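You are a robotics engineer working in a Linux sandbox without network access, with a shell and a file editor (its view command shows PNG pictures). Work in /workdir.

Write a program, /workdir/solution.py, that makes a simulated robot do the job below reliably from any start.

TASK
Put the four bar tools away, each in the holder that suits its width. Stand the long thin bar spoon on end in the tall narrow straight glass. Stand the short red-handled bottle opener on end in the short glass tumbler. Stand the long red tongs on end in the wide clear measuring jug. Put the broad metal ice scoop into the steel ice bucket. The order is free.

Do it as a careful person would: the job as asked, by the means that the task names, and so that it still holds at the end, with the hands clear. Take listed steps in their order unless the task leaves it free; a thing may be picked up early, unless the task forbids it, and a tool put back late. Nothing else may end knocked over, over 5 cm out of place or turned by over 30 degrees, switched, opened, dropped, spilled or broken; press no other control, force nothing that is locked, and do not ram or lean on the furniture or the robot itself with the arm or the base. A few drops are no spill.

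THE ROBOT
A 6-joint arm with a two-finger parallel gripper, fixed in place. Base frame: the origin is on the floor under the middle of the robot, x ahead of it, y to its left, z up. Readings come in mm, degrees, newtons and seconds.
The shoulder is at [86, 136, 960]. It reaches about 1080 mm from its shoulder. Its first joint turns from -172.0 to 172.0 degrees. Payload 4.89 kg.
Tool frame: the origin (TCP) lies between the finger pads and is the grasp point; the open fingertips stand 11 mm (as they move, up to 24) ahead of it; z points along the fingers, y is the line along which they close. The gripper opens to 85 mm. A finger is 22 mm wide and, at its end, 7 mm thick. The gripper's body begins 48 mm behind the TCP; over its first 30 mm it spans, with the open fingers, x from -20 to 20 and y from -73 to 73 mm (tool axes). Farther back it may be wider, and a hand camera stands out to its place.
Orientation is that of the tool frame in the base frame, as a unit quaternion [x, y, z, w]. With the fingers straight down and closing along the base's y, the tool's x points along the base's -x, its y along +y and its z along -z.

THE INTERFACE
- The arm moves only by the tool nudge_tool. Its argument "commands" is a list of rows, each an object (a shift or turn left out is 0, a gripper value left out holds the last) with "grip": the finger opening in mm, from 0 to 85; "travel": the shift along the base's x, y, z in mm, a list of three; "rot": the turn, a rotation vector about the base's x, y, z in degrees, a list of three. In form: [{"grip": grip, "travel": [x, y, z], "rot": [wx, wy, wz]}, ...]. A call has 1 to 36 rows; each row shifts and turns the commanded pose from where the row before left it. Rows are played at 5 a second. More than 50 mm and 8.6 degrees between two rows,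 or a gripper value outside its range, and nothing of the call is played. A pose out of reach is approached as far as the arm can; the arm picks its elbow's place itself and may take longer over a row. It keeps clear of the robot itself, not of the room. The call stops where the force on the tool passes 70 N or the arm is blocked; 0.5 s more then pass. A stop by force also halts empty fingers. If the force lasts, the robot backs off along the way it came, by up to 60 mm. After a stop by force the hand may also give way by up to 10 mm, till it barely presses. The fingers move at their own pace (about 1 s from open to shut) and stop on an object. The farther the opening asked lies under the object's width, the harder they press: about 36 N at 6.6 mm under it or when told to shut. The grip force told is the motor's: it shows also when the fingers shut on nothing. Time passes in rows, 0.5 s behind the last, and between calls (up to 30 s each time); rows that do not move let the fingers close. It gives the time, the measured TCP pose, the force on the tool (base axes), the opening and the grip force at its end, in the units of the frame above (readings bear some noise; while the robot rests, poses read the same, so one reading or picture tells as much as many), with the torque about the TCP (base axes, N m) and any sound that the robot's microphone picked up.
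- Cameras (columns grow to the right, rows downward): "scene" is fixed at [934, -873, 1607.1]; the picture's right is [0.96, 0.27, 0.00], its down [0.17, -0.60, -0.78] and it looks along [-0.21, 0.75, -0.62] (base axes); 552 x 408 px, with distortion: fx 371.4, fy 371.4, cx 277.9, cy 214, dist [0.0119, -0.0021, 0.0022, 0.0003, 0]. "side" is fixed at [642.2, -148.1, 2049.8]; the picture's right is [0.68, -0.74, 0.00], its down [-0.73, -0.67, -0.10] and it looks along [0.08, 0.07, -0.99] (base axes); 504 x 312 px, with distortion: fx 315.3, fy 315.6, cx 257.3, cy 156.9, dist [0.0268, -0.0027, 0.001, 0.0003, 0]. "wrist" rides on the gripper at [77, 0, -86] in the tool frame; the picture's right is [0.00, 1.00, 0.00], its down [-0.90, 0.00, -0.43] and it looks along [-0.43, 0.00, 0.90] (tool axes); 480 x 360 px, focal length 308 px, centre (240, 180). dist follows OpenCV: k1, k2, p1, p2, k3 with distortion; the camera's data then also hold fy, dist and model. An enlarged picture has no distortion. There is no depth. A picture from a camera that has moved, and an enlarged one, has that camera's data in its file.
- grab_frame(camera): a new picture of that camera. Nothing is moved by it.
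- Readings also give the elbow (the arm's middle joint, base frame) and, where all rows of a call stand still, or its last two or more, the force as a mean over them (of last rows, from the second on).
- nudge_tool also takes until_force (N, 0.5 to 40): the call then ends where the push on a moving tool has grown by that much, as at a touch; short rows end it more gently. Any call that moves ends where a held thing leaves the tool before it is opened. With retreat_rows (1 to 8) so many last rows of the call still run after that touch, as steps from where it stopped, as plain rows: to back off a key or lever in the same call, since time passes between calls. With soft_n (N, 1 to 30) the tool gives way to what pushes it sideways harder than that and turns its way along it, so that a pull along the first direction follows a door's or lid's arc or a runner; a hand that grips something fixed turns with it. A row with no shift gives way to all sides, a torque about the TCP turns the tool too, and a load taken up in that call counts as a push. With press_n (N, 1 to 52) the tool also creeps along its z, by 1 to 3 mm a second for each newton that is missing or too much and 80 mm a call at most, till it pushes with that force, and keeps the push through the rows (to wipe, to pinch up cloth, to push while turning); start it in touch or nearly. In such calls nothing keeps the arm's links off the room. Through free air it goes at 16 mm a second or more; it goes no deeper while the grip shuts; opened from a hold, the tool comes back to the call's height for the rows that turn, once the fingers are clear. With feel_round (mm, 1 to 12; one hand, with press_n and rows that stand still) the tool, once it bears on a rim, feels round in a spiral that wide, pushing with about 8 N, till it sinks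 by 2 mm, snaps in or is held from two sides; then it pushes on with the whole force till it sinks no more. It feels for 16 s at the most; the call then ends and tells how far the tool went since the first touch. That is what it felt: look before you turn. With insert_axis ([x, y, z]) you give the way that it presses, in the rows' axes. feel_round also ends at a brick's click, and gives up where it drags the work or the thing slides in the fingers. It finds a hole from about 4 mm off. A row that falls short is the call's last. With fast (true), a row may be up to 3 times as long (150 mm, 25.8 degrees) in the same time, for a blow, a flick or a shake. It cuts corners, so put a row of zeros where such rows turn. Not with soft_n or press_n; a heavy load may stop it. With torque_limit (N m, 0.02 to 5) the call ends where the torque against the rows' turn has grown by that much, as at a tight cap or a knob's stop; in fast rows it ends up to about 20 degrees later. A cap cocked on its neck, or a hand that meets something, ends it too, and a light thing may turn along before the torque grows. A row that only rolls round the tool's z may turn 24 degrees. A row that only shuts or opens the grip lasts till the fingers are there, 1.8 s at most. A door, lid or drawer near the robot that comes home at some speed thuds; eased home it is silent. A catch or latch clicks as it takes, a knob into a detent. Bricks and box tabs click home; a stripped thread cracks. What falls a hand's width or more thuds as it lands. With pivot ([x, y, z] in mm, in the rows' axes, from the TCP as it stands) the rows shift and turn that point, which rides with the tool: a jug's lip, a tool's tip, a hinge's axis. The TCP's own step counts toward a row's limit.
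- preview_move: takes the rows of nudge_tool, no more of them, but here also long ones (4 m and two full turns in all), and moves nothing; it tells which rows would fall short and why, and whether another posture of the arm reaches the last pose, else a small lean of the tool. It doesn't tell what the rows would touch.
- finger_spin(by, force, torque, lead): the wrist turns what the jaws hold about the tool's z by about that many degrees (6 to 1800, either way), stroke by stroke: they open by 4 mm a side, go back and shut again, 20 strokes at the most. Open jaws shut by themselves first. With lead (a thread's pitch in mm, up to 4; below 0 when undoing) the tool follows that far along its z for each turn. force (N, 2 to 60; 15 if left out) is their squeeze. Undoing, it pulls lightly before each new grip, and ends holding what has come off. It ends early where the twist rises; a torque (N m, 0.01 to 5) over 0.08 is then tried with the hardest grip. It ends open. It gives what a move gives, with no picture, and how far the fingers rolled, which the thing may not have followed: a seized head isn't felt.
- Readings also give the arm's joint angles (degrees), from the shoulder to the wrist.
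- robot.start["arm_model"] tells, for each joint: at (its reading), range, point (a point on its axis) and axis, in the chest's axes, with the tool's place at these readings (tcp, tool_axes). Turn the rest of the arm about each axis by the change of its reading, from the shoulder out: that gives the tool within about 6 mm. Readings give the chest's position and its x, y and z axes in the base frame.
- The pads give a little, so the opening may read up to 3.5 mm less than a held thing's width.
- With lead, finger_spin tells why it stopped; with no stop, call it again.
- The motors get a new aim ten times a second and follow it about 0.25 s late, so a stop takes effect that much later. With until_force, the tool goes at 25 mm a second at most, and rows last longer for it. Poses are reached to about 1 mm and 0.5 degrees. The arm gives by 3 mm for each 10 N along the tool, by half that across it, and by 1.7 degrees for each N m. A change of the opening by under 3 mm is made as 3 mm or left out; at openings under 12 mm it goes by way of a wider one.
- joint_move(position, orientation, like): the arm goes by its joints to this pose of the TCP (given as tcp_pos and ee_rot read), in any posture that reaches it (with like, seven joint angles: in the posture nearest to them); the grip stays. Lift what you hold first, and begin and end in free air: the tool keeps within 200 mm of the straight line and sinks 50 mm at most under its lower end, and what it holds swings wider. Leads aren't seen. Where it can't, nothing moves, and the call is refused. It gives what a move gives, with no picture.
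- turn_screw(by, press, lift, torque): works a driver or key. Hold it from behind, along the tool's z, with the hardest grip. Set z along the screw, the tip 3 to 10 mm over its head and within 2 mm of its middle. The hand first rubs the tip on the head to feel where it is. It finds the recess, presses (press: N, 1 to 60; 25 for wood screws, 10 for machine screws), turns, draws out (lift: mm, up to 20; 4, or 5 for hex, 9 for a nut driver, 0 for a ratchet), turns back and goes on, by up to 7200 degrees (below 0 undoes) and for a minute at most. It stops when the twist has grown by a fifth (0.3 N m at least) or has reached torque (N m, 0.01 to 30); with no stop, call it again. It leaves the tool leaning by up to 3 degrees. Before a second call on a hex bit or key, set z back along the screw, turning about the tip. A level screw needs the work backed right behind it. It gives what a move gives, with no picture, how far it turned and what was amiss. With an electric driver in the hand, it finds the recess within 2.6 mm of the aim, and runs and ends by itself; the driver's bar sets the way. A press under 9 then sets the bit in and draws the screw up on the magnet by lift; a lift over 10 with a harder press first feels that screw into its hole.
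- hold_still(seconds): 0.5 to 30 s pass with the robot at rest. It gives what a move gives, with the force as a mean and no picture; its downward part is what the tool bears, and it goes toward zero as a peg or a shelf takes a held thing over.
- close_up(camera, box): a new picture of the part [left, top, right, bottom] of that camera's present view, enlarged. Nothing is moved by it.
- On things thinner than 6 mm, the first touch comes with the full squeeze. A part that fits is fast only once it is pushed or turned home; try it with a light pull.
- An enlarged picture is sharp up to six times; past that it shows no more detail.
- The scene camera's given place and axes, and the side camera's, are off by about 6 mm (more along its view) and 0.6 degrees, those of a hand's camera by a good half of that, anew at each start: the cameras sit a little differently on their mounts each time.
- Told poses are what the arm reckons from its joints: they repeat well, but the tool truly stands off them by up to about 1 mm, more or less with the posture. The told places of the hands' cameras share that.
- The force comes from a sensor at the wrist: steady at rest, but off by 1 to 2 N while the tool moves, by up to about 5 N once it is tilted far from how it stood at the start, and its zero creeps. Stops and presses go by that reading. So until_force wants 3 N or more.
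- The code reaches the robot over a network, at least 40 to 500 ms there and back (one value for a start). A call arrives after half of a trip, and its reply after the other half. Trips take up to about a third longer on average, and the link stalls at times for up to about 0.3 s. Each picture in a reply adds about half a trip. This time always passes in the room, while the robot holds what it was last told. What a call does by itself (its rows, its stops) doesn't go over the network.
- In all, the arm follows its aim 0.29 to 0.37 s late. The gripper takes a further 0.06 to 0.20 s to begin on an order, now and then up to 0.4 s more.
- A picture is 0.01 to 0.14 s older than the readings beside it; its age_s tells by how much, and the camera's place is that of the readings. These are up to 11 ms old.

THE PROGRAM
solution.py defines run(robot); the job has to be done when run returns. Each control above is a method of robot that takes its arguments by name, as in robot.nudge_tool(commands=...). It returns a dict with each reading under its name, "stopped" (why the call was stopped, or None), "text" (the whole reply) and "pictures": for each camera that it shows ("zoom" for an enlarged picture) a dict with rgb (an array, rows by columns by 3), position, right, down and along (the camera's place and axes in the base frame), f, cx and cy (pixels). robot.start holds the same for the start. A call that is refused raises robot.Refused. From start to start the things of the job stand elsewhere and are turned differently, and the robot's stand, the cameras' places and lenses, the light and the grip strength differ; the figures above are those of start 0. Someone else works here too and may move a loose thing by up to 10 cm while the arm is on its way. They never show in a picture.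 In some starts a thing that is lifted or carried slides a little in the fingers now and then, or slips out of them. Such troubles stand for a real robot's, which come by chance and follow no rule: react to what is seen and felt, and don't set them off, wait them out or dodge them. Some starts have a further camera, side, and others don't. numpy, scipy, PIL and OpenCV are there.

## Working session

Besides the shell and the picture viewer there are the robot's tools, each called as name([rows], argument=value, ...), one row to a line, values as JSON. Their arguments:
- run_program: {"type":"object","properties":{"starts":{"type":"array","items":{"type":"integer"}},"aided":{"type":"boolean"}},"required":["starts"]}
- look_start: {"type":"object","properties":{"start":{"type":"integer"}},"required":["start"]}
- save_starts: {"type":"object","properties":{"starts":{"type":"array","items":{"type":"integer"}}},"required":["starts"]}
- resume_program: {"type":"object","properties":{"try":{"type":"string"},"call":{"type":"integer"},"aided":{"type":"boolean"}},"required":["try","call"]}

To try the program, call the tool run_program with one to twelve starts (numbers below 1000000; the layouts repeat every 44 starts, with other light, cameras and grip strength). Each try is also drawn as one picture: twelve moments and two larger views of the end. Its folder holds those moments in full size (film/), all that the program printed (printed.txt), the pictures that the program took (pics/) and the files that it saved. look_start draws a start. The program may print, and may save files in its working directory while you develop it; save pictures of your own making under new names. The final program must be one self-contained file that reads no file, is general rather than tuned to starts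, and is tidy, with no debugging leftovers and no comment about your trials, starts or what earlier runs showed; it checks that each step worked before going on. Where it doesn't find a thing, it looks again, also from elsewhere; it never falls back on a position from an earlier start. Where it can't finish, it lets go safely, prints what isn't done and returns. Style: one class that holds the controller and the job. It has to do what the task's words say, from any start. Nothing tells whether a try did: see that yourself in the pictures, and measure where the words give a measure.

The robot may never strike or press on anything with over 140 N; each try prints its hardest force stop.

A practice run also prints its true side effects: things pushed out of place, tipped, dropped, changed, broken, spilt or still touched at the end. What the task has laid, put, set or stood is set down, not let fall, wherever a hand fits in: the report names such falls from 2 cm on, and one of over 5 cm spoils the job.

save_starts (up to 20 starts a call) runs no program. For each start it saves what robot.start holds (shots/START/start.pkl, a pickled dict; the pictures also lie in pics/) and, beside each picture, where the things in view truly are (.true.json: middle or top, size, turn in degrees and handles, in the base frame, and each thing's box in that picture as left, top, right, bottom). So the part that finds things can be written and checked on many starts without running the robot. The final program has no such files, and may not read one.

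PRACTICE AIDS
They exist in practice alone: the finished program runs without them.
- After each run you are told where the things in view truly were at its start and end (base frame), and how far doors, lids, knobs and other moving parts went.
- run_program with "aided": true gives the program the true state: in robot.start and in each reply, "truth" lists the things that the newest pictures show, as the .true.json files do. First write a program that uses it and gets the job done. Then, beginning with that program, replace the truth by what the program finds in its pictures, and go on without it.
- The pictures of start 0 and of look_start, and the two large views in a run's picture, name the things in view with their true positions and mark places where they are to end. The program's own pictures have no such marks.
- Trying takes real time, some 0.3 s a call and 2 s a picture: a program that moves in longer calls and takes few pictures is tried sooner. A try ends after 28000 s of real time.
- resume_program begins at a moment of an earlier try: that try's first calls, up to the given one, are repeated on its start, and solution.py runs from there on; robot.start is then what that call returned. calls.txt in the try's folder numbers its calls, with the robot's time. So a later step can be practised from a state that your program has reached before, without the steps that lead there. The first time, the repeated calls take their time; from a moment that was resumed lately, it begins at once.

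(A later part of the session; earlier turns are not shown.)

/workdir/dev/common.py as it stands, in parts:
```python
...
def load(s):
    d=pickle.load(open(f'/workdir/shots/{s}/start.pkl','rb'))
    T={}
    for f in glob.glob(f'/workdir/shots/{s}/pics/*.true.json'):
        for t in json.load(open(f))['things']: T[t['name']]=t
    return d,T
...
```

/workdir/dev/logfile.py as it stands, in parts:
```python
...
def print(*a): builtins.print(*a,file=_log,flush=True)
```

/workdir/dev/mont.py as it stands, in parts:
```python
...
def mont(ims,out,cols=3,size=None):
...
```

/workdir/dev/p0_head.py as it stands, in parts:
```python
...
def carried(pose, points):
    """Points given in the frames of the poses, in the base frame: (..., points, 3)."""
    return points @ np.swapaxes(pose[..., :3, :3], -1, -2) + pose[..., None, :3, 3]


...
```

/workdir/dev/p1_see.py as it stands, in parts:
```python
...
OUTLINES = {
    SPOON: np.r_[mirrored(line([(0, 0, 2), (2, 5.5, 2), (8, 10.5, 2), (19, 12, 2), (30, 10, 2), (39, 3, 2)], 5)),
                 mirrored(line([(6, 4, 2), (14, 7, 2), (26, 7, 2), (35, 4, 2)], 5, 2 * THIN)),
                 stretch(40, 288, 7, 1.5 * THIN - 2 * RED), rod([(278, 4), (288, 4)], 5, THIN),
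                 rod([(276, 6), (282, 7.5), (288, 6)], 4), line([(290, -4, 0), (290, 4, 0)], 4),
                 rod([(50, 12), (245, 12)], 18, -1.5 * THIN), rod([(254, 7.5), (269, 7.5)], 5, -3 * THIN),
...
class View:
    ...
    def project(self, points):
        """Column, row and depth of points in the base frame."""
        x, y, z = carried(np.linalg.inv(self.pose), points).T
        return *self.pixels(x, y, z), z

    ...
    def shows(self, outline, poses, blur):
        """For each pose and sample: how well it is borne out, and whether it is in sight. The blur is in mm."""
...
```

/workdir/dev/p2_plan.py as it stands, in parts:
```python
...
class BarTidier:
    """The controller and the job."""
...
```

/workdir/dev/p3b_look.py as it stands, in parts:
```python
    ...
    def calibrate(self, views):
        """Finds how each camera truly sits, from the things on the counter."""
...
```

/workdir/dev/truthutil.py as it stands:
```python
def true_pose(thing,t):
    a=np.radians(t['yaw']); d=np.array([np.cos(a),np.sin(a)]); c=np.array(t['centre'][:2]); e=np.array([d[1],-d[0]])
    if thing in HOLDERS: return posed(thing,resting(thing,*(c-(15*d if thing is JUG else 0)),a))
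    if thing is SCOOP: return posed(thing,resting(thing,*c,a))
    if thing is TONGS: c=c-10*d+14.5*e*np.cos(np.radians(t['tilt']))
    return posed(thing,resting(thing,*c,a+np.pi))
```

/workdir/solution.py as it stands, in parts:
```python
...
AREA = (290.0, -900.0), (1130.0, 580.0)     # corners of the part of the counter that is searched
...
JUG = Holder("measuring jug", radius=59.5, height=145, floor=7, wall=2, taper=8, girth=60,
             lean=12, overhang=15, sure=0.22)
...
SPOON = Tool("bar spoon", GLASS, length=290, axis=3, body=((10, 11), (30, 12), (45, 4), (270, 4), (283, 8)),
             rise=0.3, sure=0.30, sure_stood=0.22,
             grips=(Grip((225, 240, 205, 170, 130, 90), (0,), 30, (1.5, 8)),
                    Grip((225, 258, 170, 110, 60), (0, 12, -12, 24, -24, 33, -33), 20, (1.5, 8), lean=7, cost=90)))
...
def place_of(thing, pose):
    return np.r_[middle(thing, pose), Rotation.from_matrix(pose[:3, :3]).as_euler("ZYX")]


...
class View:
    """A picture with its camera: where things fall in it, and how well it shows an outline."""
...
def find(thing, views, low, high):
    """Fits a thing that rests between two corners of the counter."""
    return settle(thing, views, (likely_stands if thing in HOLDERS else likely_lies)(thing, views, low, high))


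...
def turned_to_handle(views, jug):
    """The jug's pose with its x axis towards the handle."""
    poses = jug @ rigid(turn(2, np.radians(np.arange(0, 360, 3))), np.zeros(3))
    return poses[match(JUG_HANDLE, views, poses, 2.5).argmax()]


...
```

run_program(starts=[133,134,135,136,138,141,142,156])

```text
start 133: the program ran to its end; ended at 400 s after 207 calls; force stops 0; side effects: none; picture: runs/016_start133/film.png
truly, at the start (base frame, mm): bar spoon middle [472.0, -359.0, 854.0], turned 93.0 degrees; tall glass middle [752.0, -441.0, 925.0], turned 127.0 degrees; bottle opener middle [665.0, -249.0, 862.0], turned -129.0 degrees; tumbler middle [889.0, -319.0, 896.0], turned -29.0 degrees; tongs middle [597.0, 40.0, 865.0], turned 53.0 degrees; measuring jug middle [957.0, -93.0, 922.0], turned 104.0 degrees; ice scoop middle [578.0, 289.0, 871.0], turned -74.0 degrees; ice bucket middle [906.0, 343.0, 945.0], turned -126.0 degrees
truly, at the end (base frame, mm): bar spoon middle [778.0, -441.0, 999.0], turned 179.0 degrees; tall glass middle [752.0, -441.0, 925.0], turned 127.0 degrees; bottle opener middle [897.0, -321.0, 923.0], turned 160.0 degrees; tumbler middle [889.0, -319.0, 896.0], turned -29.0 degrees; tongs middle [922.0, -126.0, 987.0], turned 2.0 degrees; measuring jug middle [957.0, -93.0, 922.0], turned 104.0 degrees; ice scoop middle [872.0, 333.0, 951.0], turned -170.0 degrees; ice bucket middle [906.0, 343.0, 945.0], turned -126.0 degrees; ice bucket handle middle [855.0, 381.0, 1017.0], turned to 93.0 degrees (shut 93.0, open -93.0); gantry gin push bar middle [1123.0, 340.0, 1019.0], slid to -0.0 (shut 0.0, open 12.0); gantry whisky push bar middle [1123.0, 185.0, 1019.0], slid to -0.0 (shut 0.0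, open 12.0); gantry curacao push bar middle [1124.0, 30.0, 1019.0], slid to -0.0 (shut 0.0, open 12.0)
truly, parts that move: ice bucket handle turns from 93 (shut) to -93 (open) degrees: 93 at the start, 93 to 93 on the way, 93 at the end; sugar syrup pump slides from 0 (shut) to 18 (open) mm: -0 at the start, -0 to -0 on the way, -0 at the end; lime cordial pump slides from 0 (shut) to 18 (open) mm: -0 at the start, -0 to -0 on the way, -0 at the end; gantry curacao push bar slides from 0 (shut) to 12 (open) mm: -0 at the start, -0 to -0 on the way, -0 at the end; gantry gin push bar slides from 0 (shut) to 12 (open) mm: -0 at the start, -0 to -0 on the way, -0 at the end; gantry whisky push bar slides from 0 (shut) to 12 (open) mm: -0 at the start, -0 to -0 on the way, -0 at the end; bar power switch turns from 0 (shut) to 90 (open) degrees: 90 at the start, 90 to 90 on the way, 90 at the end
Setback: the tongs is not where it was seen.

start 134: the program ran to its end; ended at 414 s after 200 calls; force stops 0; side effects: none; picture: runs/016_start134/film.png
truly, at the start (base frame, mm): bar spoon middle [574.0, -350.0, 854.0], turned -144.0 degrees; tall glass middle [823.0, -313.0, 925.0], turned 90.0 degrees; bottle opener middle [551.0, -35.0, 862.0], turned -35.0 degrees; tumbler middle [922.0, -319.0, 896.0], turned -177.0 degrees; tongs middle [429.0, 265.0, 865.0], turned -60.0 degrees; measuring jug middle [807.0, -50.0, 922.0], turned 138.0 degrees; ice scoop middle [602.0, 324.0, 871.0], turned -85.0 degrees; ice bucket middle [783.0, 393.0, 945.0], turned -1.0 degrees
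truly, at the end (base frame, mm): bar spoon middle [836.0, -335.0, 1000.0], turned 124.0 degrees; tall glass middle [823.0, -313.0, 925.0], turned 90.0 degrees; bottle opener middle [928.0, -313.0, 923.0], turned -157.0 degrees; tumbler middle [922.0, -319.0, 896.0], turned -177.0 degrees; tongs middle [778.0, -49.0, 986.0], turned -34.0 degrees; measuring jug middle [807.0, -50.0, 922.0], turned 138.0 degrees; ice scoop middle [749.0, 401.0, 952.0], turned 158.0 degrees; ice bucket middle [782.0, 393.0, 945.0], turned -1.0 degrees; ice bucket handle middle [780.0, 329.0, 1017.0], turned to 93.0 degrees (shut 93.0, open -93.0); gantry gin push bar middle [1073.0, 340.0, 1019.0], slid to -0.0 (shut 0.0, open 12.0); gantry whisky push bar middle [1073.0, 185.0, 1019.0], slid to -0.0 (shut 0.0, open 12.0)
truly, parts that move: ice bucket handle turns from 93 (shut) to -93 (open) degrees: 93 at the start, 93 to 93 on the way, 93 at the end; bar power switch turns from 0 (shut) to 90 (open) degrees: 90 at the start, 90 to 90 on the way, 90 at the end; lime cordial pump slides from 0 (shut) to 18 (open) mm: -0 at the start, -0 to -0 on the way, -0 at the end; sugar syrup pump slides from 0 (shut) to 18 (open) mm: -0 at the start, -0 to -0 on the way, -0 at the end; gantry curacao push bar slides from 0 (shut) to 12 (open) mm: -0 at the start, -0 to -0 on the way, -0 at the end; gantry gin push bar slides from 0 (shut) to 12 (open) mm: -0 at the start, -0 to -0 on the way, -0 at the end; gantry whisky push bar slides from 0 (shut) to 12 (open) mm: -0 at the start, -0 to -0 on the way, -0 at the end
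Setback: the bottle opener is not where it was seen.

start 135: the program ran to its end; ended at 552 s after 291 calls; force stops 0; side effects: none; picture: runs/016_start135/film.png
truly, at the start (base frame, mm): bar spoon middle [543.0, -410.0, 854.0], turned 26.0 degrees; tall glass middle [800.0, -407.0, 925.0], turned 148.0 degrees; bottle opener middle [457.0, -77.0, 862.0], turned -12.0 degrees; tumbler middle [972.0, -202.0, 896.0], turned 179.0 degrees; tongs middle [658.0, -143.0, 865.0], turned -92.0 degrees; measuring jug middle [925.0, -43.0, 922.0], turned -54.0 degrees; ice scoop middle [554.0, 252.0, 871.0], turned -80.0 degrees; ice bucket middle [928.0, 246.0, 945.0], turned -49.0 degrees
truly, at the end (base frame, mm): bar spoon middle [813.0, -429.0, 999.0], turned 120.0 degrees; tall glass middle [800.0, -407.0, 925.0], turned 148.0 degrees; bottle opener middle [960.0, -202.0, 921.0], turned -3.0 degrees; tumbler middle [972.0, -202.0, 896.0], turned 180.0 degrees; tongs middle [918.0, -40.0, 988.0], turned -26.0 degrees; measuring jug middle [925.0, -43.0, 922.0], turned -54.0 degrees; ice scoop middle [893.0, 242.0, 951.0], turned -179.0 degrees; ice bucket middle [928.0, 246.0, 945.0], turned -49.0 degrees; ice bucket handle middle [879.0, 205.0, 1017.0], turned to 93.0 degrees (shut 93.0, open -93.0); gantry whisky push bar middle [1073.0, 185.0, 1019.0], slid to -0.0 (shut 0.0, open 12.0); gantry gin push bar middle [1073.0, 340.0, 1019.0], slid to -0.0 (shut 0.0, open 12.0); gantry curacao push bar middle [1074.0, 30.0, 1019.0], slid to -0.0 (shut 0.0, open 12.0)
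truly, parts that move: ice bucket handle turns from 93 (shut) to -93 (open) degrees: 93 at the start, 93 to 93 on the way, 93 at the end; bar power switch turns from 0 (shut) to 90 (open) degrees: 90 at the start, 90 to 90 on the way, 90 at the end; sugar syrup pump slides from 0 (shut) to 18 (open) mm: -0 at the start, -0 to -0 on the way, -0 at the end; lime cordial pump slides from 0 (shut) to 18 (open) mm: -0 at the start, -0 to -0 on the way, -0 at the end; gantry curacao push bar slides from 0 (shut) to 12 (open) mm: -0 at the start, -0 to -0 on the way, -0 at the end; gantry whisky push bar slides from 0 (shut) to 12 (open) mm: -0 at the start, -0 to -0 on the way, -0 at the end; gantry gin push bar slides from 0 (shut) to 12 (open) mm: -0 at the start, -0 to -0 on the way, -0 at the end
Setback: the bottle opener is not where it was seen.
Setback: the tongs slipped out of the fingers.
Setback: the bar spoon slipped out of the fingers.

start 136: the program ran to its end; ended at 386 s after 175 calls; force stops 0; side effects: none; picture: runs/016_start136/film.png
truly, at the start (base frame, mm): bar spoon middle [416.0, -278.0, 854.0], turned 98.0 degrees; tall glass middle [916.0, -288.0, 925.0], turned 54.0 degrees; bottle opener middle [565.0, -252.0, 862.0], turned -155.0 degrees; tumbler middle [615.0, -407.0, 896.0], turned 78.0 degrees; tongs middle [618.0, 17.0, 865.0], turned 44.0 degrees; measuring jug middle [934.0, -27.0, 922.0], turned -118.0 degrees; ice scoop middle [554.0, 265.0, 871.0], turned -173.0 degrees; ice bucket middle [920.0, 396.0, 945.0], turned 79.0 degrees
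truly, at the end (base frame, mm): bar spoon middle [892.0, -277.0, 999.0], turned -27.0 degrees; tall glass middle [916.0, -288.0, 925.0], turned 54.0 degrees; bottle opener middle [609.0, -413.0, 923.0], turned 42.0 degrees; tumbler middle [615.0, -407.0, 896.0], turned 78.0 degrees; tongs middle [903.0, -33.0, 987.0], turned 1.0 degrees; measuring jug middle [934.0, -27.0, 922.0], turned -118.0 degrees; ice scoop middle [891.0, 390.0, 949.0], turned -173.0 degrees; ice bucket middle [919.0, 396.0, 945.0], turned 79.0 degrees; ice bucket handle middle [982.0, 383.0, 1017.0], turned to 93.0 degrees (shut 93.0, open -93.0); gantry gin push bar middle [1073.0, 340.0, 1019.0], slid to -0.0 (shut 0.0, open 12.0); gantry whisky push bar middle [1073.0, 185.0, 1019.0], slid to -0.0 (shut 0.0, open 12.0)
truly, parts that move: sugar syrup pump slides from 0 (shut) to 18 (open) mm: -0 at the start, -0 to -0 on the way, -0 at the end; bar power switch turns from 0 (shut) to 90 (open) degrees: 90 at the start, 90 to 90 on the way, 90 at the end; lime cordial pump slides from 0 (shut) to 18 (open) mm: -0 at the start, -0 to -0 on the way, -0 at the end; gantry curacao push bar slides from 0 (shut) to 12 (open) mm: -0 at the start, -0 to -0 on the way, -0 at the end; ice bucket handle turns from 93 (shut) to -93 (open) degrees: 93 at the start, 93 to 93 on the way, 93 at the end; gantry gin push bar slides from 0 (shut) to 12 (open) mm: -0 at the start, -0 to -0 on the way, -0 at the end; gantry whisky push bar slides from 0 (shut) to 12 (open) mm: -0 at the start, -0 to -0 on the way, -0 at the end

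start 138: the program ran to its end; ended at 655 s after 344 calls; force stops 0; side effects: none; picture: runs/016_start138/film.png
truly, at the start (base frame, mm): bar spoon middle [419.0, -795.0, 854.0], turned 1.0 degrees; tall glass middle [592.0, -598.0, 925.0], turned -105.0 degrees; bottle opener middle [601.0, -471.0, 862.0], turned 44.0 degrees; tumbler middle [450.0, -685.0, 896.0], turned 12.0 degrees; tongs middle [529.0, -300.0, 865.0], turned 15.0 degrees; measuring jug middle [855.0, -376.0, 922.0], turned -18.0 degrees; ice scoop middle [399.0, -89.0, 871.0], turned -139.0 degrees; ice bucket middle [911.0, -21.0, 945.0], turned -51.0 degrees
truly, at the end (base frame, mm): bar spoon middle [591.0, -624.0, 1000.0], turned 89.0 degrees; tall glass middle [592.0, -598.0, 925.0], turned -105.0 degrees; bottle opener middle [450.0, -693.0, 923.0], turned 91.0 degrees; tumbler middle [450.0, -685.0, 896.0], turned 12.0 degrees; tongs middle [828.0, -405.0, 987.0], turned 13.0 degrees; measuring jug middle [874.0, -377.0, 922.0], turned -7.0 degrees; ice scoop middle [876.0, -23.0, 951.0], turned 176.0 degrees; ice bucket middle [911.0, -21.0, 945.0], turned -51.0 degrees; ice bucket handle middle [860.0, -60.0, 1017.0], turned to 93.0 degrees (shut 93.0, open -93.0); gantry gin push bar middle [1023.0, -60.0, 1019.0], slid to -0.0 (shut 0.0, open 12.0); gantry whisky push bar middle [1023.0, -215.0, 1019.0], slid to -0.0 (shut 0.0, open 12.0); gantry curacao push bar middle [1024.0, -370.0, 1019.0], slid to -0.0 (shut 0.0, open 12.0)
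truly, parts that move: ice bucket handle turns from 93 (shut) to -93 (open) degrees: 93 at the start, 93 to 93 on the way, 93 at the end; gantry gin push bar slides from 0 (shut) to 12 (open) mm: -0 at the start, -0 to -0 on the way, -0 at the end; gantry whisky push bar slides from 0 (shut) to 12 (open) mm: -0 at the start, -0 to -0 on the way, -0 at the end; bar power switch turns from 0 (shut) to 90 (open) degrees: 90 at the start, 90 to 90 on the way, 90 at the end; gantry curacao push bar slides from 0 (shut) to 12 (open) mm: -0 at the start, -0 to -0 on the way, -0 at the end; sugar syrup pump slides from 0 (shut) to 18 (open) mm: -0 at the start, -0 to -0 on the way, -0 at the end; lime cordial pump slides from 0 (shut) to 18 (open) mm: -0 at the start, -0 to -0 on the way, -0 at the end
Setback: the tongs slipped out of the fingers.
Setback: the tongs slipped out of the fingers.
Setback: the tongs is not where it was seen.
Setback: there is no room to take the bar spoon.

start 141: the program ran to its end; ended at 314 s after 162 calls; force stops 0; side effects: none; picture: runs/016_start141/film.png
truly, at the start (base frame, mm): bar spoon middle [759.0, -423.0, 854.0], turned 142.0 degrees; tall glass middle [982.0, -396.0, 925.0], turned -107.0 degrees; bottle opener middle [580.0, -169.0, 862.0], turned 10.0 degrees; tumbler middle [859.0, -175.0, 896.0], turned -77.0 degrees; tongs middle [476.0, 26.0, 865.0], turned 64.0 degrees; measuring jug middle [890.0, 32.0, 922.0], turned -102.0 degrees; ice scoop middle [490.0, 281.0, 871.0], turned -55.0 degrees; ice bucket middle [906.0, 295.0, 945.0], turned -148.0 degrees
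truly, at the end (base frame, mm): bar spoon middle [955.0, -395.0, 999.0], turned -5.0 degrees; tall glass middle [982.0, -396.0, 925.0], turned -107.0 degrees; bottle opener middle [865.0, -181.0, 923.0], turned 131.0 degrees; tumbler middle [859.0, -175.0, 896.0], turned -77.0 degrees; tongs middle [856.0, 61.0, 987.0], turned -33.0 degrees; measuring jug middle [890.0, 33.0, 922.0], turned -102.0 degrees; ice scoop middle [914.0, 342.0, 962.0], turned 86.0 degrees; ice bucket middle [906.0, 295.0, 945.0], turned -148.0 degrees; ice bucket handle middle [873.0, 350.0, 1017.0], turned to 93.0 degrees (shut 93.0, open -93.0); gantry gin push bar middle [1123.0, 340.0, 1019.0], slid to -0.0 (shut 0.0, open 12.0); gantry whisky push bar middle [1123.0, 185.0, 1019.0], slid to -0.0 (shut 0.0, open 12.0); gantry curacao push bar middle [1124.0, 30.0, 1019.0], slid to -0.0 (shut 0.0, open 12.0)
truly, parts that move: ice bucket handle turns from 93 (shut) to -93 (open) degrees: 93 at the start, 93 to 93 on the way, 93 at the end; sugar syrup pump slides from 0 (shut) to 18 (open) mm: -0 at the start, -0 to -0 on the way, -0 at the end; lime cordial pump slides from 0 (shut) to 18 (open) mm: -0 at the start, -0 to -0 on the way, -0 at the end; gantry curacao push bar slides from 0 (shut) to 12 (open) mm: -0 at the start, -0 to -0 on the way, -0 at the end; gantry whisky push bar slides from 0 (shut) to 12 (open) mm: -0 at the start, -0 to -0 on the way, -0 at the end; gantry gin push bar slides from 0 (shut) to 12 (open) mm: -0 at the start, -0 to -0 on the way, -0 at the end

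start 142: the program ran to its end; ended at 434 s after 217 calls; force stops 0; side effects: none; picture: runs/016_start142/film.png
truly, at the start (base frame, mm): bar spoon middle [643.0, -214.0, 854.0], turned -107.0 degrees; tall glass middle [766.0, -345.0, 925.0], turned 94.0 degrees; bottle opener middle [635.0, 88.0, 862.0], turned 70.0 degrees; tumbler middle [887.0, -270.0, 896.0], turned 86.0 degrees; tongs middle [788.0, 222.0, 865.0], turned -105.0 degrees; measuring jug middle [1059.0, 249.0, 922.0], turned 1.0 degrees; ice scoop middle [560.0, 406.0, 871.0], turned 16.0 degrees; ice bucket middle [857.0, 475.0, 945.0], turned -173.0 degrees
truly, at the end (base frame, mm): bar spoon middle [779.0, -367.0, 999.0], turned 120.0 degrees; tall glass middle [766.0, -345.0, 925.0], turned 94.0 degrees; bottle opener middle [895.0, -271.0, 923.0], turned 161.0 degrees; tumbler middle [887.0, -270.0, 896.0], turned 86.0 degrees; tongs middle [1042.0, 228.0, 988.0], turned -6.0 degrees; measuring jug middle [1059.0, 249.0, 922.0], turned 1.0 degrees; ice scoop middle [826.0, 457.0, 953.0], turned -150.0 degrees; ice bucket middle [857.0, 475.0, 945.0], turned -173.0 degrees; ice bucket handle middle [850.0, 538.0, 1017.0], turned to 93.0 degrees (shut 93.0, open -93.0); gantry gin push bar middle [1173.0, 390.0, 1019.0], slid to -0.0 (shut 0.0, open 12.0)
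truly, parts that move: ice bucket handle turns from 93 (shut) to -93 (open) degrees: 93 at the start, 93 to 93 on the way, 93 at the end; lime cordial pump slides from 0 (shut) to 18 (open) mm: -0 at the start, -0 to -0 on the way, -0 at the end; sugar syrup pump slides from 0 (shut) to 18 (open) mm: -0 at the start, -0 to -0 on the way, -0 at the end; gantry gin push bar slides from 0 (shut) to 12 (open) mm: -0 at the start, -0 to -0 on the way, -0 at the end; gantry whisky push bar slides from 0 (shut) to 12 (open) mm: -0 at the start, -0 to -0 on the way, -0 at the end; gantry curacao push bar slides from 0 (shut) to 12 (open) mm: -0 at the start, -0 to -0 on the way, -0 at the end; bar power switch turns from 0 (shut) to 90 (open) degrees: 90 at the start, 90 to 90 on the way, 90 at the end
Setback: the fingers met something over the ice scoop.

start 156: the program ran to its end; ended at 392 s after 206 calls; force stops 0; side effects: none; picture: runs/016_start156/film.png
truly, at the start (base frame, mm): bar spoon middle [636.0, -414.0, 854.0], turned 57.0 degrees; tall glass middle [909.0, -347.0, 925.0], turned 171.0 degrees; bottle opener middle [598.0, -167.0, 862.0], turned 121.0 degrees; tumbler middle [812.0, -187.0, 896.0], turned -161.0 degrees; tongs middle [615.0, 78.0, 865.0], turned 76.0 degrees; measuring jug middle [1047.0, 32.0, 922.0], turned -177.0 degrees; ice scoop middle [629.0, 446.0, 871.0], turned -90.0 degrees; ice bucket middle [817.0, 272.0, 945.0], turned 77.0 degrees
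truly, at the end (base frame, mm): bar spoon middle [935.0, -349.0, 1000.0], turned 179.0 degrees; tall glass middle [909.0, -347.0, 925.0], turned 171.0 degrees; bottle opener middle [814.0, -195.0, 923.0], turned 98.0 degrees; tumbler middle [812.0, -187.0, 896.0], turned -161.0 degrees; tongs middle [1021.0, 17.0, 989.0], turned -10.0 degrees; measuring jug middle [1047.0, 32.0, 922.0], turned -177.0 degrees; ice scoop middle [786.0, 285.0, 950.0], turned 145.0 degrees; ice bucket middle [817.0, 272.0, 945.0], turned 77.0 degrees; ice bucket handle middle [879.0, 256.0, 1017.0], turned to 93.0 degrees (shut 93.0, open -93.0); gantry whisky push bar middle [1173.0, 235.0, 1019.0], slid to -0.0 (shut 0.0, open 12.0); gantry gin push bar middle [1173.0, 390.0, 1019.0], slid to -0.0 (shut 0.0, open 12.0); gantry curacao push bar middle [1174.0, 80.0, 1019.0], slid to -0.0 (shut 0.0, open 12.0)
truly, parts that move: ice bucket handle turns from 93 (shut) to -93 (open) degrees: 93 at the start, 93 to 93 on the way, 93 at the end; bar power switch turns from 0 (shut) to 90 (open) degrees: 90 at the start, 90 to 90 on the way, 90 at the end; sugar syrup pump slides from 0 (shut) to 18 (open) mm: -0 at the start, -0 to -0 on the way, -0 at the end; lime cordial pump slides from 0 (shut) to 18 (open) mm: -0 at the start, -0 to -0 on the way, -0 at the end; gantry curacao push bar slides from 0 (shut) to 12 (open) mm: -0 at the start, -0 to -0 on the way, -0 at the end; gantry whisky push bar slides from 0 (shut) to 12 (open) mm: -0 at the start, -0 to -0 on the way, -0 at the end; gantry gin push bar slides from 0 (shut) to 12 (open) mm: -0 at the start, -0 to -0 on the way, -0 at the end
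Setback: the ice scoop is not where it was seen.
```

View /workdir/runs/016_start138/film.png

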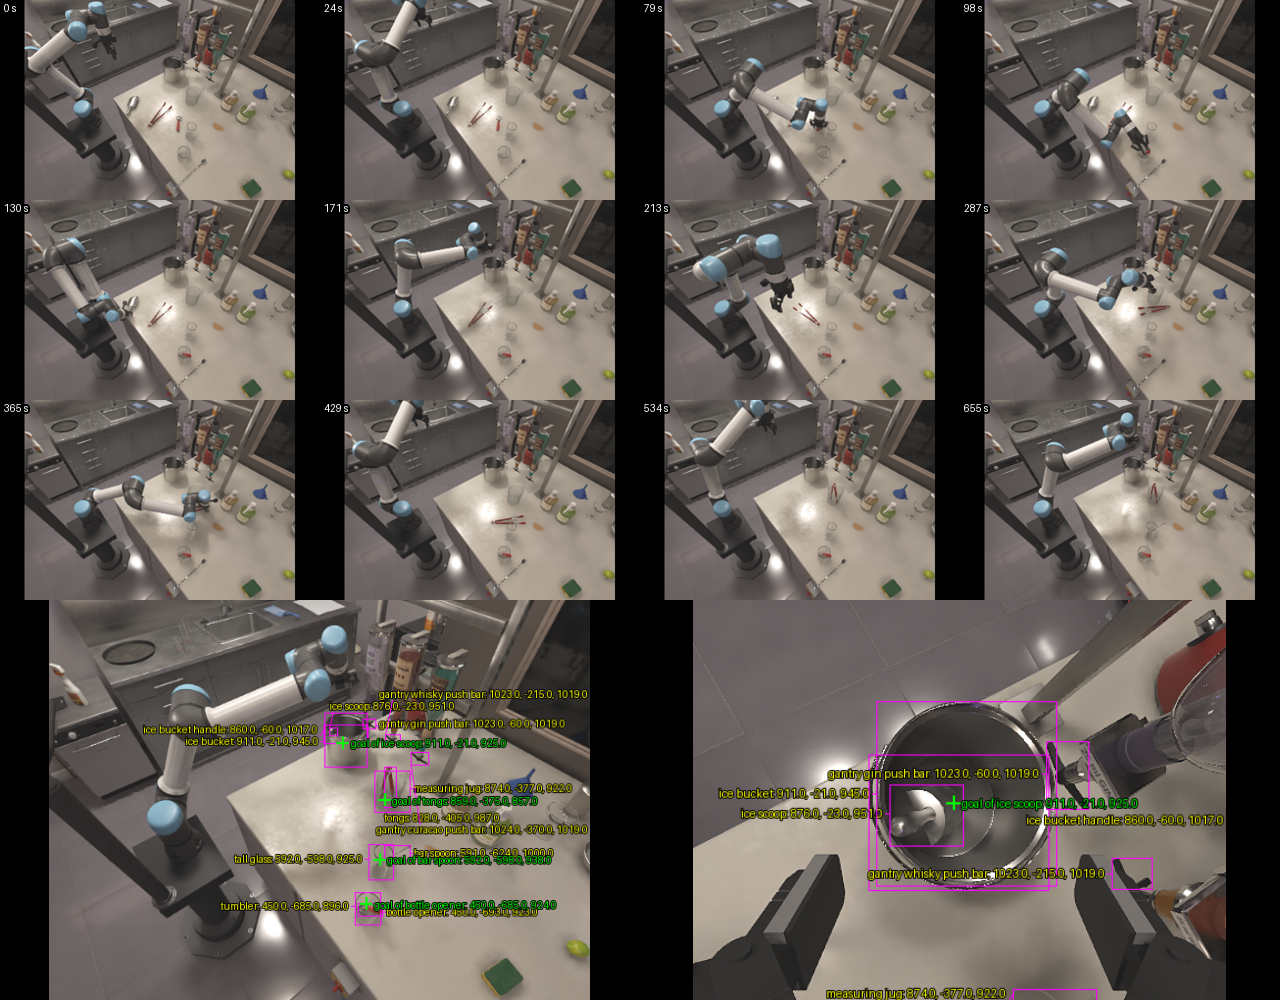

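```bash
cd /workdir/runs/016_start138; ls; ls pics | wc -l; cat printed.txt; cut -c1-170 calls.txt | grep -v -E "grab_frame|close_up" | sed -n 1,230p | awk '{print substr($0,1,130)}' | head -20
```

```text
calls.txt
film
film.png
pics
printed.txt
solution.py
330
Setback: the tongs slipped out of the fingers.
Setback: the tongs slipped out of the fingers.
Setback: the tongs is not where it was seen.
Setback: there is no room to take the bar spoon.
1 1.3 s nudge_tool
2 3.9 s nudge_tool
6 6.9 s nudge_tool
8 9.6 s nudge_tool
10 12.4 s nudge_tool
12 14.3 s nudge_tool
14 16.8 s nudge_tool
16 19.4 s nudge_tool
18 21.9 s nudge_tool
20 24.4 s nudge_tool
22 26.7 s nudge_tool
24 29.2 s nudge_tool
26 31.7 s nudge_tool
28 34.3 s nudge_tool
30 36.9 s nudge_tool
32 68.9 s nudge_tool
33 73.1 s nudge_tool
36 78.6 s nudge_tool
37 81.7 s nudge_tool
38 82.7 s nudge_tool
```

```bash
cd /workdir/runs/016_start138; ls pics | grep png | awk -F_ '{printf "%s:%s ",$1,$2}' | sed 's/.png//g'; echo; grep -E "close_up" calls.txt | tr '\n' ';' | cut -c1-1500; echo; cat /workdir/dev/mont.py
```

```text
000:scene 000:side 000:wrist 003:wrist 004:zoom 005:zoom 008:wrist 010:wrist 013:wrist 015:wrist 017:wrist 020:wrist 022:wrist 025:wrist 027:wrist 029:wrist 032:wrist 034:wrist 037:wrist 041:wrist 042:zoom 047:wrist 048:zoom 054:zoom 055:zoom 060:zoom 061:zoom 065:wrist 066:zoom 070:wrist 071:zoom 076:wrist 077:zoom 083:zoom 084:zoom 090:zoom 091:zoom 095:wrist 096:zoom 098:wrist 102:wrist 103:zoom 108:wrist 109:zoom 117:wrist 118:zoom 119:zoom 121:wrist 123:wrist 125:wrist 128:wrist 130:wrist 132:wrist 134:wrist 136:wrist 139:wrist 141:wrist 143:wrist 145:wrist 147:wrist 150:wrist 153:wrist 154:zoom 159:wrist 160:zoom 167:wrist 168:zoom 169:zoom 171:wrist 173:wrist 175:wrist 178:wrist 180:wrist 182:wrist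 184:wrist 186:wrist 188:wrist 190:wrist 193:wrist 195:wrist 197:wrist 200:wrist 203:wrist 204:zoom 209:wrist 210:zoom 221:wrist 222:zoom 227:wrist 228:zoom 229:zoom 231:wrist 233:wrist 235:wrist 237:wrist 239:wrist 241:wrist 243:wrist 246:wrist 248:wrist 250:wrist 252:wrist 254:wrist 256:wrist 259:wrist 262:wrist 263:zoom 267:wrist 268:zoom 273:zoom 274:zoom 276:zoom 277:zoom 279:zoom 280:zoom 284:zoom 285:zoom 289:wrist 290:zoom 293:wrist 294:zoom 295:zoom 297:wrist 299:wrist 301:wrist 303:wrist 305:wrist 307:wrist 310:wrist 312:wrist 314:wrist 316:wrist 318:wrist 320:wrist 322:wrist 324:wrist 328:wrist 329:zoom 332:wrist 333:zoom 337:zoom 338:zoom 340:zoom 341:zoom 346:zoom 347:zoom 350:wrist 351:zoom 354:wrist 355:zoom 356:zoom 358:wrist 360:wrist 362:wrist 364:wrist 366:wrist 368:wrist 370:wrist 373:wrist 375:wrist 377:wrist 379:wrist 381:wrist 383:wrist 385:wrist 
4 4.2 s close_up;5 4.3 s close_up;35 73.3 s close_up;40 82.9 s close_up;44 91.7 s close_up;45 91.9 s close_up;49 101.4 s close_up;50 101.5 s close_up;54 107.3 s close_up;58 117.8 s close_up;63 127.4 s close_up;67 141.9 s close_up;68 142.1 s close_up;73 156.8 s close_up;74 156.9 s close_up;78 161.9 s close_up;84 175.0 s close_up;89 185.4 s close_up;96 202.5 s close_up;97 202.6 s close_up;129 265.6 s close_up;134 276.0 s close_up;141 292.6 s close_up;142 292.8 s close_up;174 356.2 s close_up;179 365.9 s close_up;190 396.1 s close_up;195 407.7 s close_up;196 407.8 s close_up;228 462.9 s close_up;233 473.3 s close_up;237 484.1 s close_up;238 484.3 s close_up;240 486.6 s close_up;241 486.7 s close_up;243 488.8 s close_up;244 488.9 s close_up;248 500.6 s close_up;249 500.7 s close_up;253 506.1 s close_up;257 515.6 s close_up;258 515.8 s close_up;290 567.4 s close_up;294 576.4 s close_up;298 586.1 s close_up;299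 586.2 s close_up;301 588.2 s close_up;302 588.3 s close_up;306 599.5 s close_up;307 599.6 s close_up;311 604.7 s close_up;315 612.8 s close_up;316 613.0 s close_up;

import sys, cv2, numpy as np
def mont(ims,out,cols=3,size=None):
    ims=[cv2.imread(i) if isinstance(i,str) else i for i in ims]
    ims=[cv2.cvtColor(i,cv2.COLOR_GRAY2BGR) if i.ndim==2 else i for i in ims]
    if size: ims=[cv2.resize(i,(size,int(i.shape[0]*size/i.shape[1])),interpolation=cv2.INTER_AREA) for i in ims]
    h=max(i.shape[0] for i in ims); w=max(i.shape[1] for i in ims)
    rows=(len(ims)+cols-1)//cols
    M=np.zeros((rows*h,cols*w,3),np.uint8)
    for k,i in enumerate(ims): M[k//cols*h:k//cols*h+i.shape[0],k%cols*w:k%cols*w+i.shape[1]]=i
    cv2.imwrite(out,M)
if __name__=='__main__':
    mont(sys.argv[3:],sys.argv[1],int(sys.argv[2]))
```

```bash
cd /workdir/runs/016_start138/pics; python3 /workdir/dev/mont.py /tmp/m138.png 3 203_wrist.png 204_zoom.png 209_wrist.png 210_zoom.png 221_wrist.png 222_zoom.png 227_wrist.png 228_zoom.png 229_zoom.png; python3 -c "
import cv2
m=cv2.imread('/tmp/m138.png'); s=1500/m.shape[1]; cv2.imwrite('/tmp/m138.png',cv2.resize(m,None,fx=s,fy=s,interpolation=cv2.INTER_AREA)); print(m.shape)"; sed -n 170,195p ../calls.txt
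```

```text
(1233, 1656, 3)
170 345.0 s grab_frame
171 351.3 s nudge_tool
172 356.0 s nudge_tool
173 356.1 s grab_frame
174 356.2 s close_up
175 361.2 s nudge_tool
176 364.7 s nudge_tool
177 365.7 s nudge_tool
178 365.8 s grab_frame
179 365.9 s close_up
180 368.7 s nudge_tool
181 370.4 s nudge_tool
182 378.1 s nudge_tool
183 381.5 s nudge_tool
184 382.4 s nudge_tool
185 384.3 s nudge_tool
186 387.2 s nudge_tool
187 389.4 s nudge_tool
188 395.9 s nudge_tool
189 395.9 s grab_frame
190 396.1 s close_up
191 398.5 s nudge_tool
192 406.6 s nudge_tool
193 407.5 s nudge_tool
194 407.6 s grab_frame
195 407.7 s close_up
```

View /tmp/m138.png

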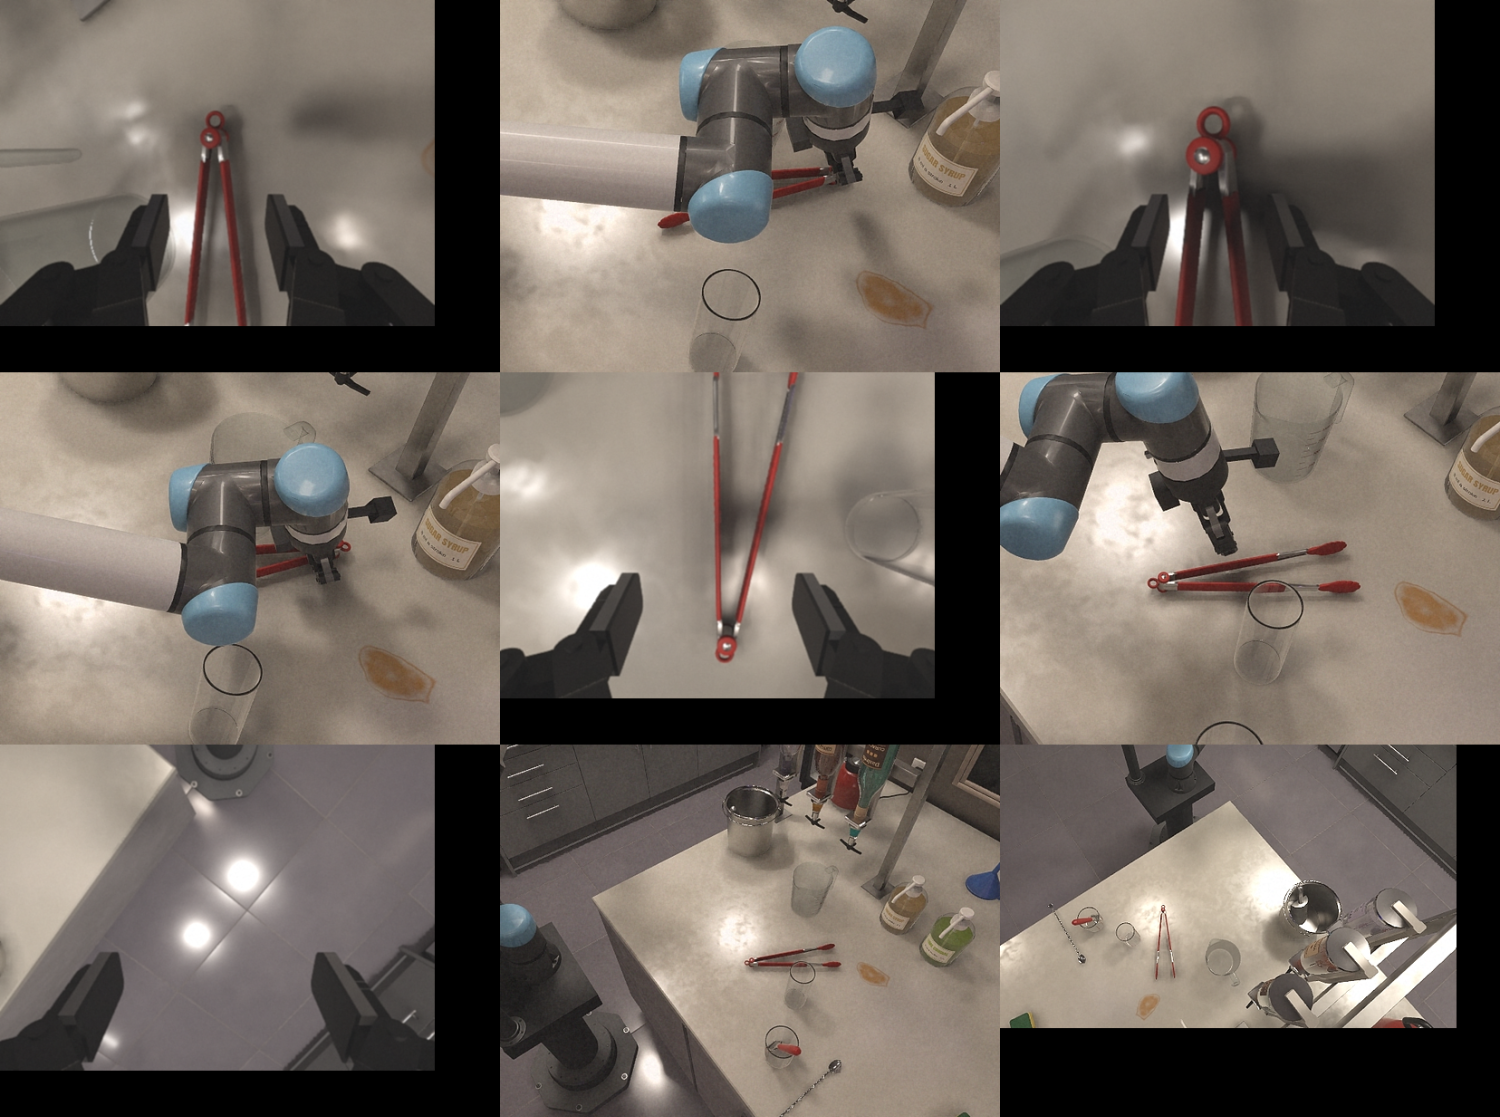

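```bash
cd /workdir/dev; cat lab.py | head -60; cat ../runs/016_start138/pics/003_wrist.json
```

```text
from common import *
import os,time
exec(open('/workdir/dev/p0_head.py').read()+open('/workdir/dev/p1_see.py').read()+open('/workdir/dev/p2_plan.py').read()+open('/workdir/dev/truthutil.py').read())
RUNS=[d for d in sorted(os.listdir('/workdir/runs')) if os.path.exists(f'/workdir/runs/{d}/data.pkl')]
NAME={t.name:t for t in TOOLS+HOLDERS}
def draw(view,outline,pose,im,s=1,col=(0,255,0)):
    L=np.linalg.inv(view.pose)@pose; c=carried(L,outline[:,:3]); t=outline[:,3:6]@L[:3,:3].T; n=np.cross(t,c)
    p=c+n*(outline[:,6]/np.sqrt(np.maximum((n*n).sum(1)-outline[:,6]**2,1)))[:,None]
    u,v=view.pixels(*p.T)
    for a,b,o in zip(u,v,outline):
        cv2.circle(im,(int(((a+.5)*s-.5)*8),int(((b+.5)*s-.5)*8)),8,col if o[7] else ((255,255,0) if o[8]>0 else (0,128,255)),-1,cv2.LINE_AA,3)
    return u,v
def crop(view,outline,pose,size=300,extra=None):
    im=view.rgb.astype(np.uint8); u,v=draw(view,outline,pose,im.copy())
    c=np.array([(u.min()+u.max())/2,(v.min()+v.max())/2]); h=max(np.ptp(u),np.ptp(v))*.6+4; s=size/2/h
    S=int(np.ceil(s)); big=cv2.resize(im,None,fx=S,fy=S,interpolation=cv2.INTER_CUBIC)
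    M=np.array([[s/S,0,size/2-(c[0]+.5)*s],[0,s/S,size/2-(c[1]+.5)*s]]); out=cv2.warpAffine(big,M,(size,size))
    for o,P,col in [(outline,pose,(0,255,0))]+(extra or []):
        u,v=draw(view,o,P,im.copy())
        for a,b,r in zip(u,v,o): cv2.circle(out,(int((size/2+(a-c[0])*s)*8),int((size/2+(b-c[1])*s)*8)),8,col if r[7] else ((255,255,0) if r[8:].max()>0 else (0,128,255)),-1,cv2.LINE_AA,3)
    return out
def corr(p): return rigid(Rotation.from_rotvec(np.radians(p[...,3:])).as_matrix(),p[...,:3])
class _R: pass
_r=_R(); _r.start=load(0)[0]; BOT=BarTidier(_r)
def mkview(s,c=np.eye(4),base=None):
    v=View(dec(s),c); v.camera=s['camera']; hand=placed_spheres(s['pose'],hand_spheres(s['opening']))
    return v.without(hand[:10] if s['camera']=='wrist' else np.r_[hand,BOT.arm_spheres(BOT.joints(s['pose'])[0])])
_self={**pickle.load(open('/workdir/dev/self0.pkl','rb')),**pickle.load(open('/workdir/dev/self1.pkl','rb'))}
def evs(d):
    E=events(d)
    for e in E:
        if 'corrections' not in e: e['corrections']={c:_self[d,c] for c in('wrist','scene','side') if (d,c) in _self}; e['before']=e['where']; e['old']=True
    return E
def views(e,cams=('wrist','scene')): return [mkview(s,e['corrections'][s['camera']]) for s in e['shots'] if s['camera'] in cams]
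RUNS=[d for d in RUNS if os.path.getsize(f'/workdir/runs/{d}/data.pkl')>0]
def offs(t,a,P):
    L=np.linalg.inv(P)@a; g=carried(L,np.array([[t.grips[0].places[0],0,0]]))[0]-[t.grips[0].places[0],0,0]; return f'{g[0]:.0f},{g[1]:.0f}'
{"position": [393.0, 247.8, 1441.9], "right": [-0.5983, 0.8013, 0.0004], "down": [0.7849, 0.586, 0.2014], "along": [0.1611, 0.1209, -0.9795], "f": 307.9, "cx": 240.0, "cy": 180.0, "age_s": 0.028}
```

```bash
cd /workdir/dev; cat > t_pics.py <<'EOF'
import sys,json,glob,os,re
sys.path.insert(0,'/workdir/dev')
from common import *
exec(open('/workdir/solution.py').read())
def pic(path):
    d=json.load(open(path[:-4]+'.json')); d['rgb']=cv2.imread(path)[...,::-1].copy(); return d
def wrist(run,a,b):
    return [View(pic(p)) for p in sorted(glob.glob(f'/workdir/runs/{run}/pics/*_wrist.png')) if a<=int(os.path.basename(p)[:3])<=b]
class R: pass
r=R(); r.start=load(0)[0]
EOF
cat > /tmp/a.py <<'EOF'
exec(open('/workdir/dev/t_pics.py').read())
run='016_start138'
for a,b in ((3,34),(117,147),(167,197),(227,256),(293,322),(354,383)):
    V=wrist(run,a,b)
    p,s=find(JUG,V,(750,-480),(950,-280)); p=turned_to_handle(V,p)
    q,t=find(SPOON,V,*AREA)
    print(a,np.round(place_of(JUG,p)[:2]),np.round(np.degrees(place_of(JUG,p)[3])),round(float(s),2),'spoon',np.round(place_of(SPOON,q)[:2]),np.round(np.degrees(place_of(SPOON,q)[3])),round(float(t),2))
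EOF
python3 /tmp/a.py; rm -rf ../__pycache__
```

```text
3 [ 840. -373.] -18.0 0.43 spoon [ 413. -794.] -179.0 0.36
117 [ 840. -373.] -18.0 0.43 spoon [ 413. -794.] -179.0 0.31
167 [ 859. -377.] -6.0 0.38 spoon [ 415. -794.] -179.0 0.32
227 [ 859. -376.] -6.0 0.43 spoon [ 999. -713.] -91.0 0.31
293 [ 858. -376.] -6.0 0.33 spoon [ 999. -707.] -92.0 0.28
354 [ 858. -376.] -6.0 0.35 spoon [ 301. -760.] -89.0 0.26
```

```bash
cd /workdir/dev; cat > /tmp/a.py <<'EOF'
exec(open('/workdir/dev/t_pics.py').read())
from mont import mont
run='016_start138'
V0=wrist(run,3,34)
B=BarTidier(r); r.start['pictures']={'wrist':r.start['pictures']['wrist']}
B.calibrate({'wrist':V0}); C=B.corrections['wrist']
ims=[]
for a,b in ((3,34),(117,147),(167,197),(227,256),(293,322)):
    V=wrist(run,a,b)
    for v in V: v.pose=v.told@C
    q,t=find(SPOON,V,*AREA)
    q2,t2=find(SPOON,V,(350,-880),(500,-700))
    q3,t3=find(SPOON,V,(900,-880),(1100,-600))
    print(a,'best',np.round(place_of(SPOON,q)[:2]),round(float(t),2),'true',np.round(place_of(SPOON,q2)[:2]),np.round(np.degrees(place_of(SPOON,q2)[3])),round(float(t2),2),'false',np.round(place_of(SPOON,q3)[:2]),round(float(t3),2))
    for name,P in (('true',q2),('false',q3)):
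        s=[float(v.shows(OUTLINES[SPOON],P[None],1.6)[1].mean()) for v in V]
        print('   ',name,np.round(s,1))
        if a==227:
            for k in np.argsort(s)[::-1][:3]:
                im=V[k].rgb[...,::-1].copy(); u,v_,z=V[k].project(carried(P,np.array([[0,0,0],[290.,0,0]])))
                for x,y in zip(u,v_): cv2.circle(im,(int(x),int(y)),6,(0,255,0),1)
                ims.append(im)
mont(ims,'/tmp/m.png',3)
EOF
python3 /tmp/a.py; rm -rf ../__pycache__
```

```text
3 best [ 412. -795.] 0.36 true [ 412. -794.] -179.0 0.36 false [ 997. -716.] 0.29
    true [0.  0.  0.  1.  1.  0.6 0.  0.  0.  0.  0.  0.  0. ]
    false [0.  0.  0.  0.  1.  1.  0.7 0.  0.  0.  0.  0.4 1. ]
117 best [ 415. -795.] 0.33 true [ 414. -794.] -179.0 0.32 false [1001. -709.] 0.26
    true [0.  0.  0.4 0.9 1.  0.8 0.  0.  0.  0.  0.  0.  0.  0.6]
    false [0.  0.  0.  0.  0.9 1.  1.  0.  0.  0.  0.  0.7 1.  1. ]
167 best [ 413. -795.] 0.33 true [ 413. -795.] -179.0 0.33 false [ 984. -854.] 0.24
    true [0.  0.  0.4 1.  1.  0.9 0.  0.  0.  0.  0.  0.  0.1 0.6]
    false [0.  0.  0.  0.  1.  1.  0.7 0.  0.  0.  0.  0.4 1.  1. ]
227 best [1001. -713.] 0.31 true [ 410. -795.] -178.0 0.27 false [1001. -713.] 0.31
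    true [0.  0.  0.  1.  1.  0.5 0.  0.  0.  0.  0.  0.  0.  0.5]
    false [0.  0.  0.  0.  1.  1.  0.6 0.  0.  0.  0.  0.3 1.  1. ]
293 best [ 411. -795.] 0.28 true [ 411. -795.] -179.0 0.29 false [1002. -707.] 0.28
    true [0.  0.  0.  1.  1.  0.6 0.  0.  0.  0.  0.  0.  0.  0.5]
    false [0.  0.  0.  0.  1.  1.  0.8 0.  0.  0.  0.  0.5 1.  1. ]
```

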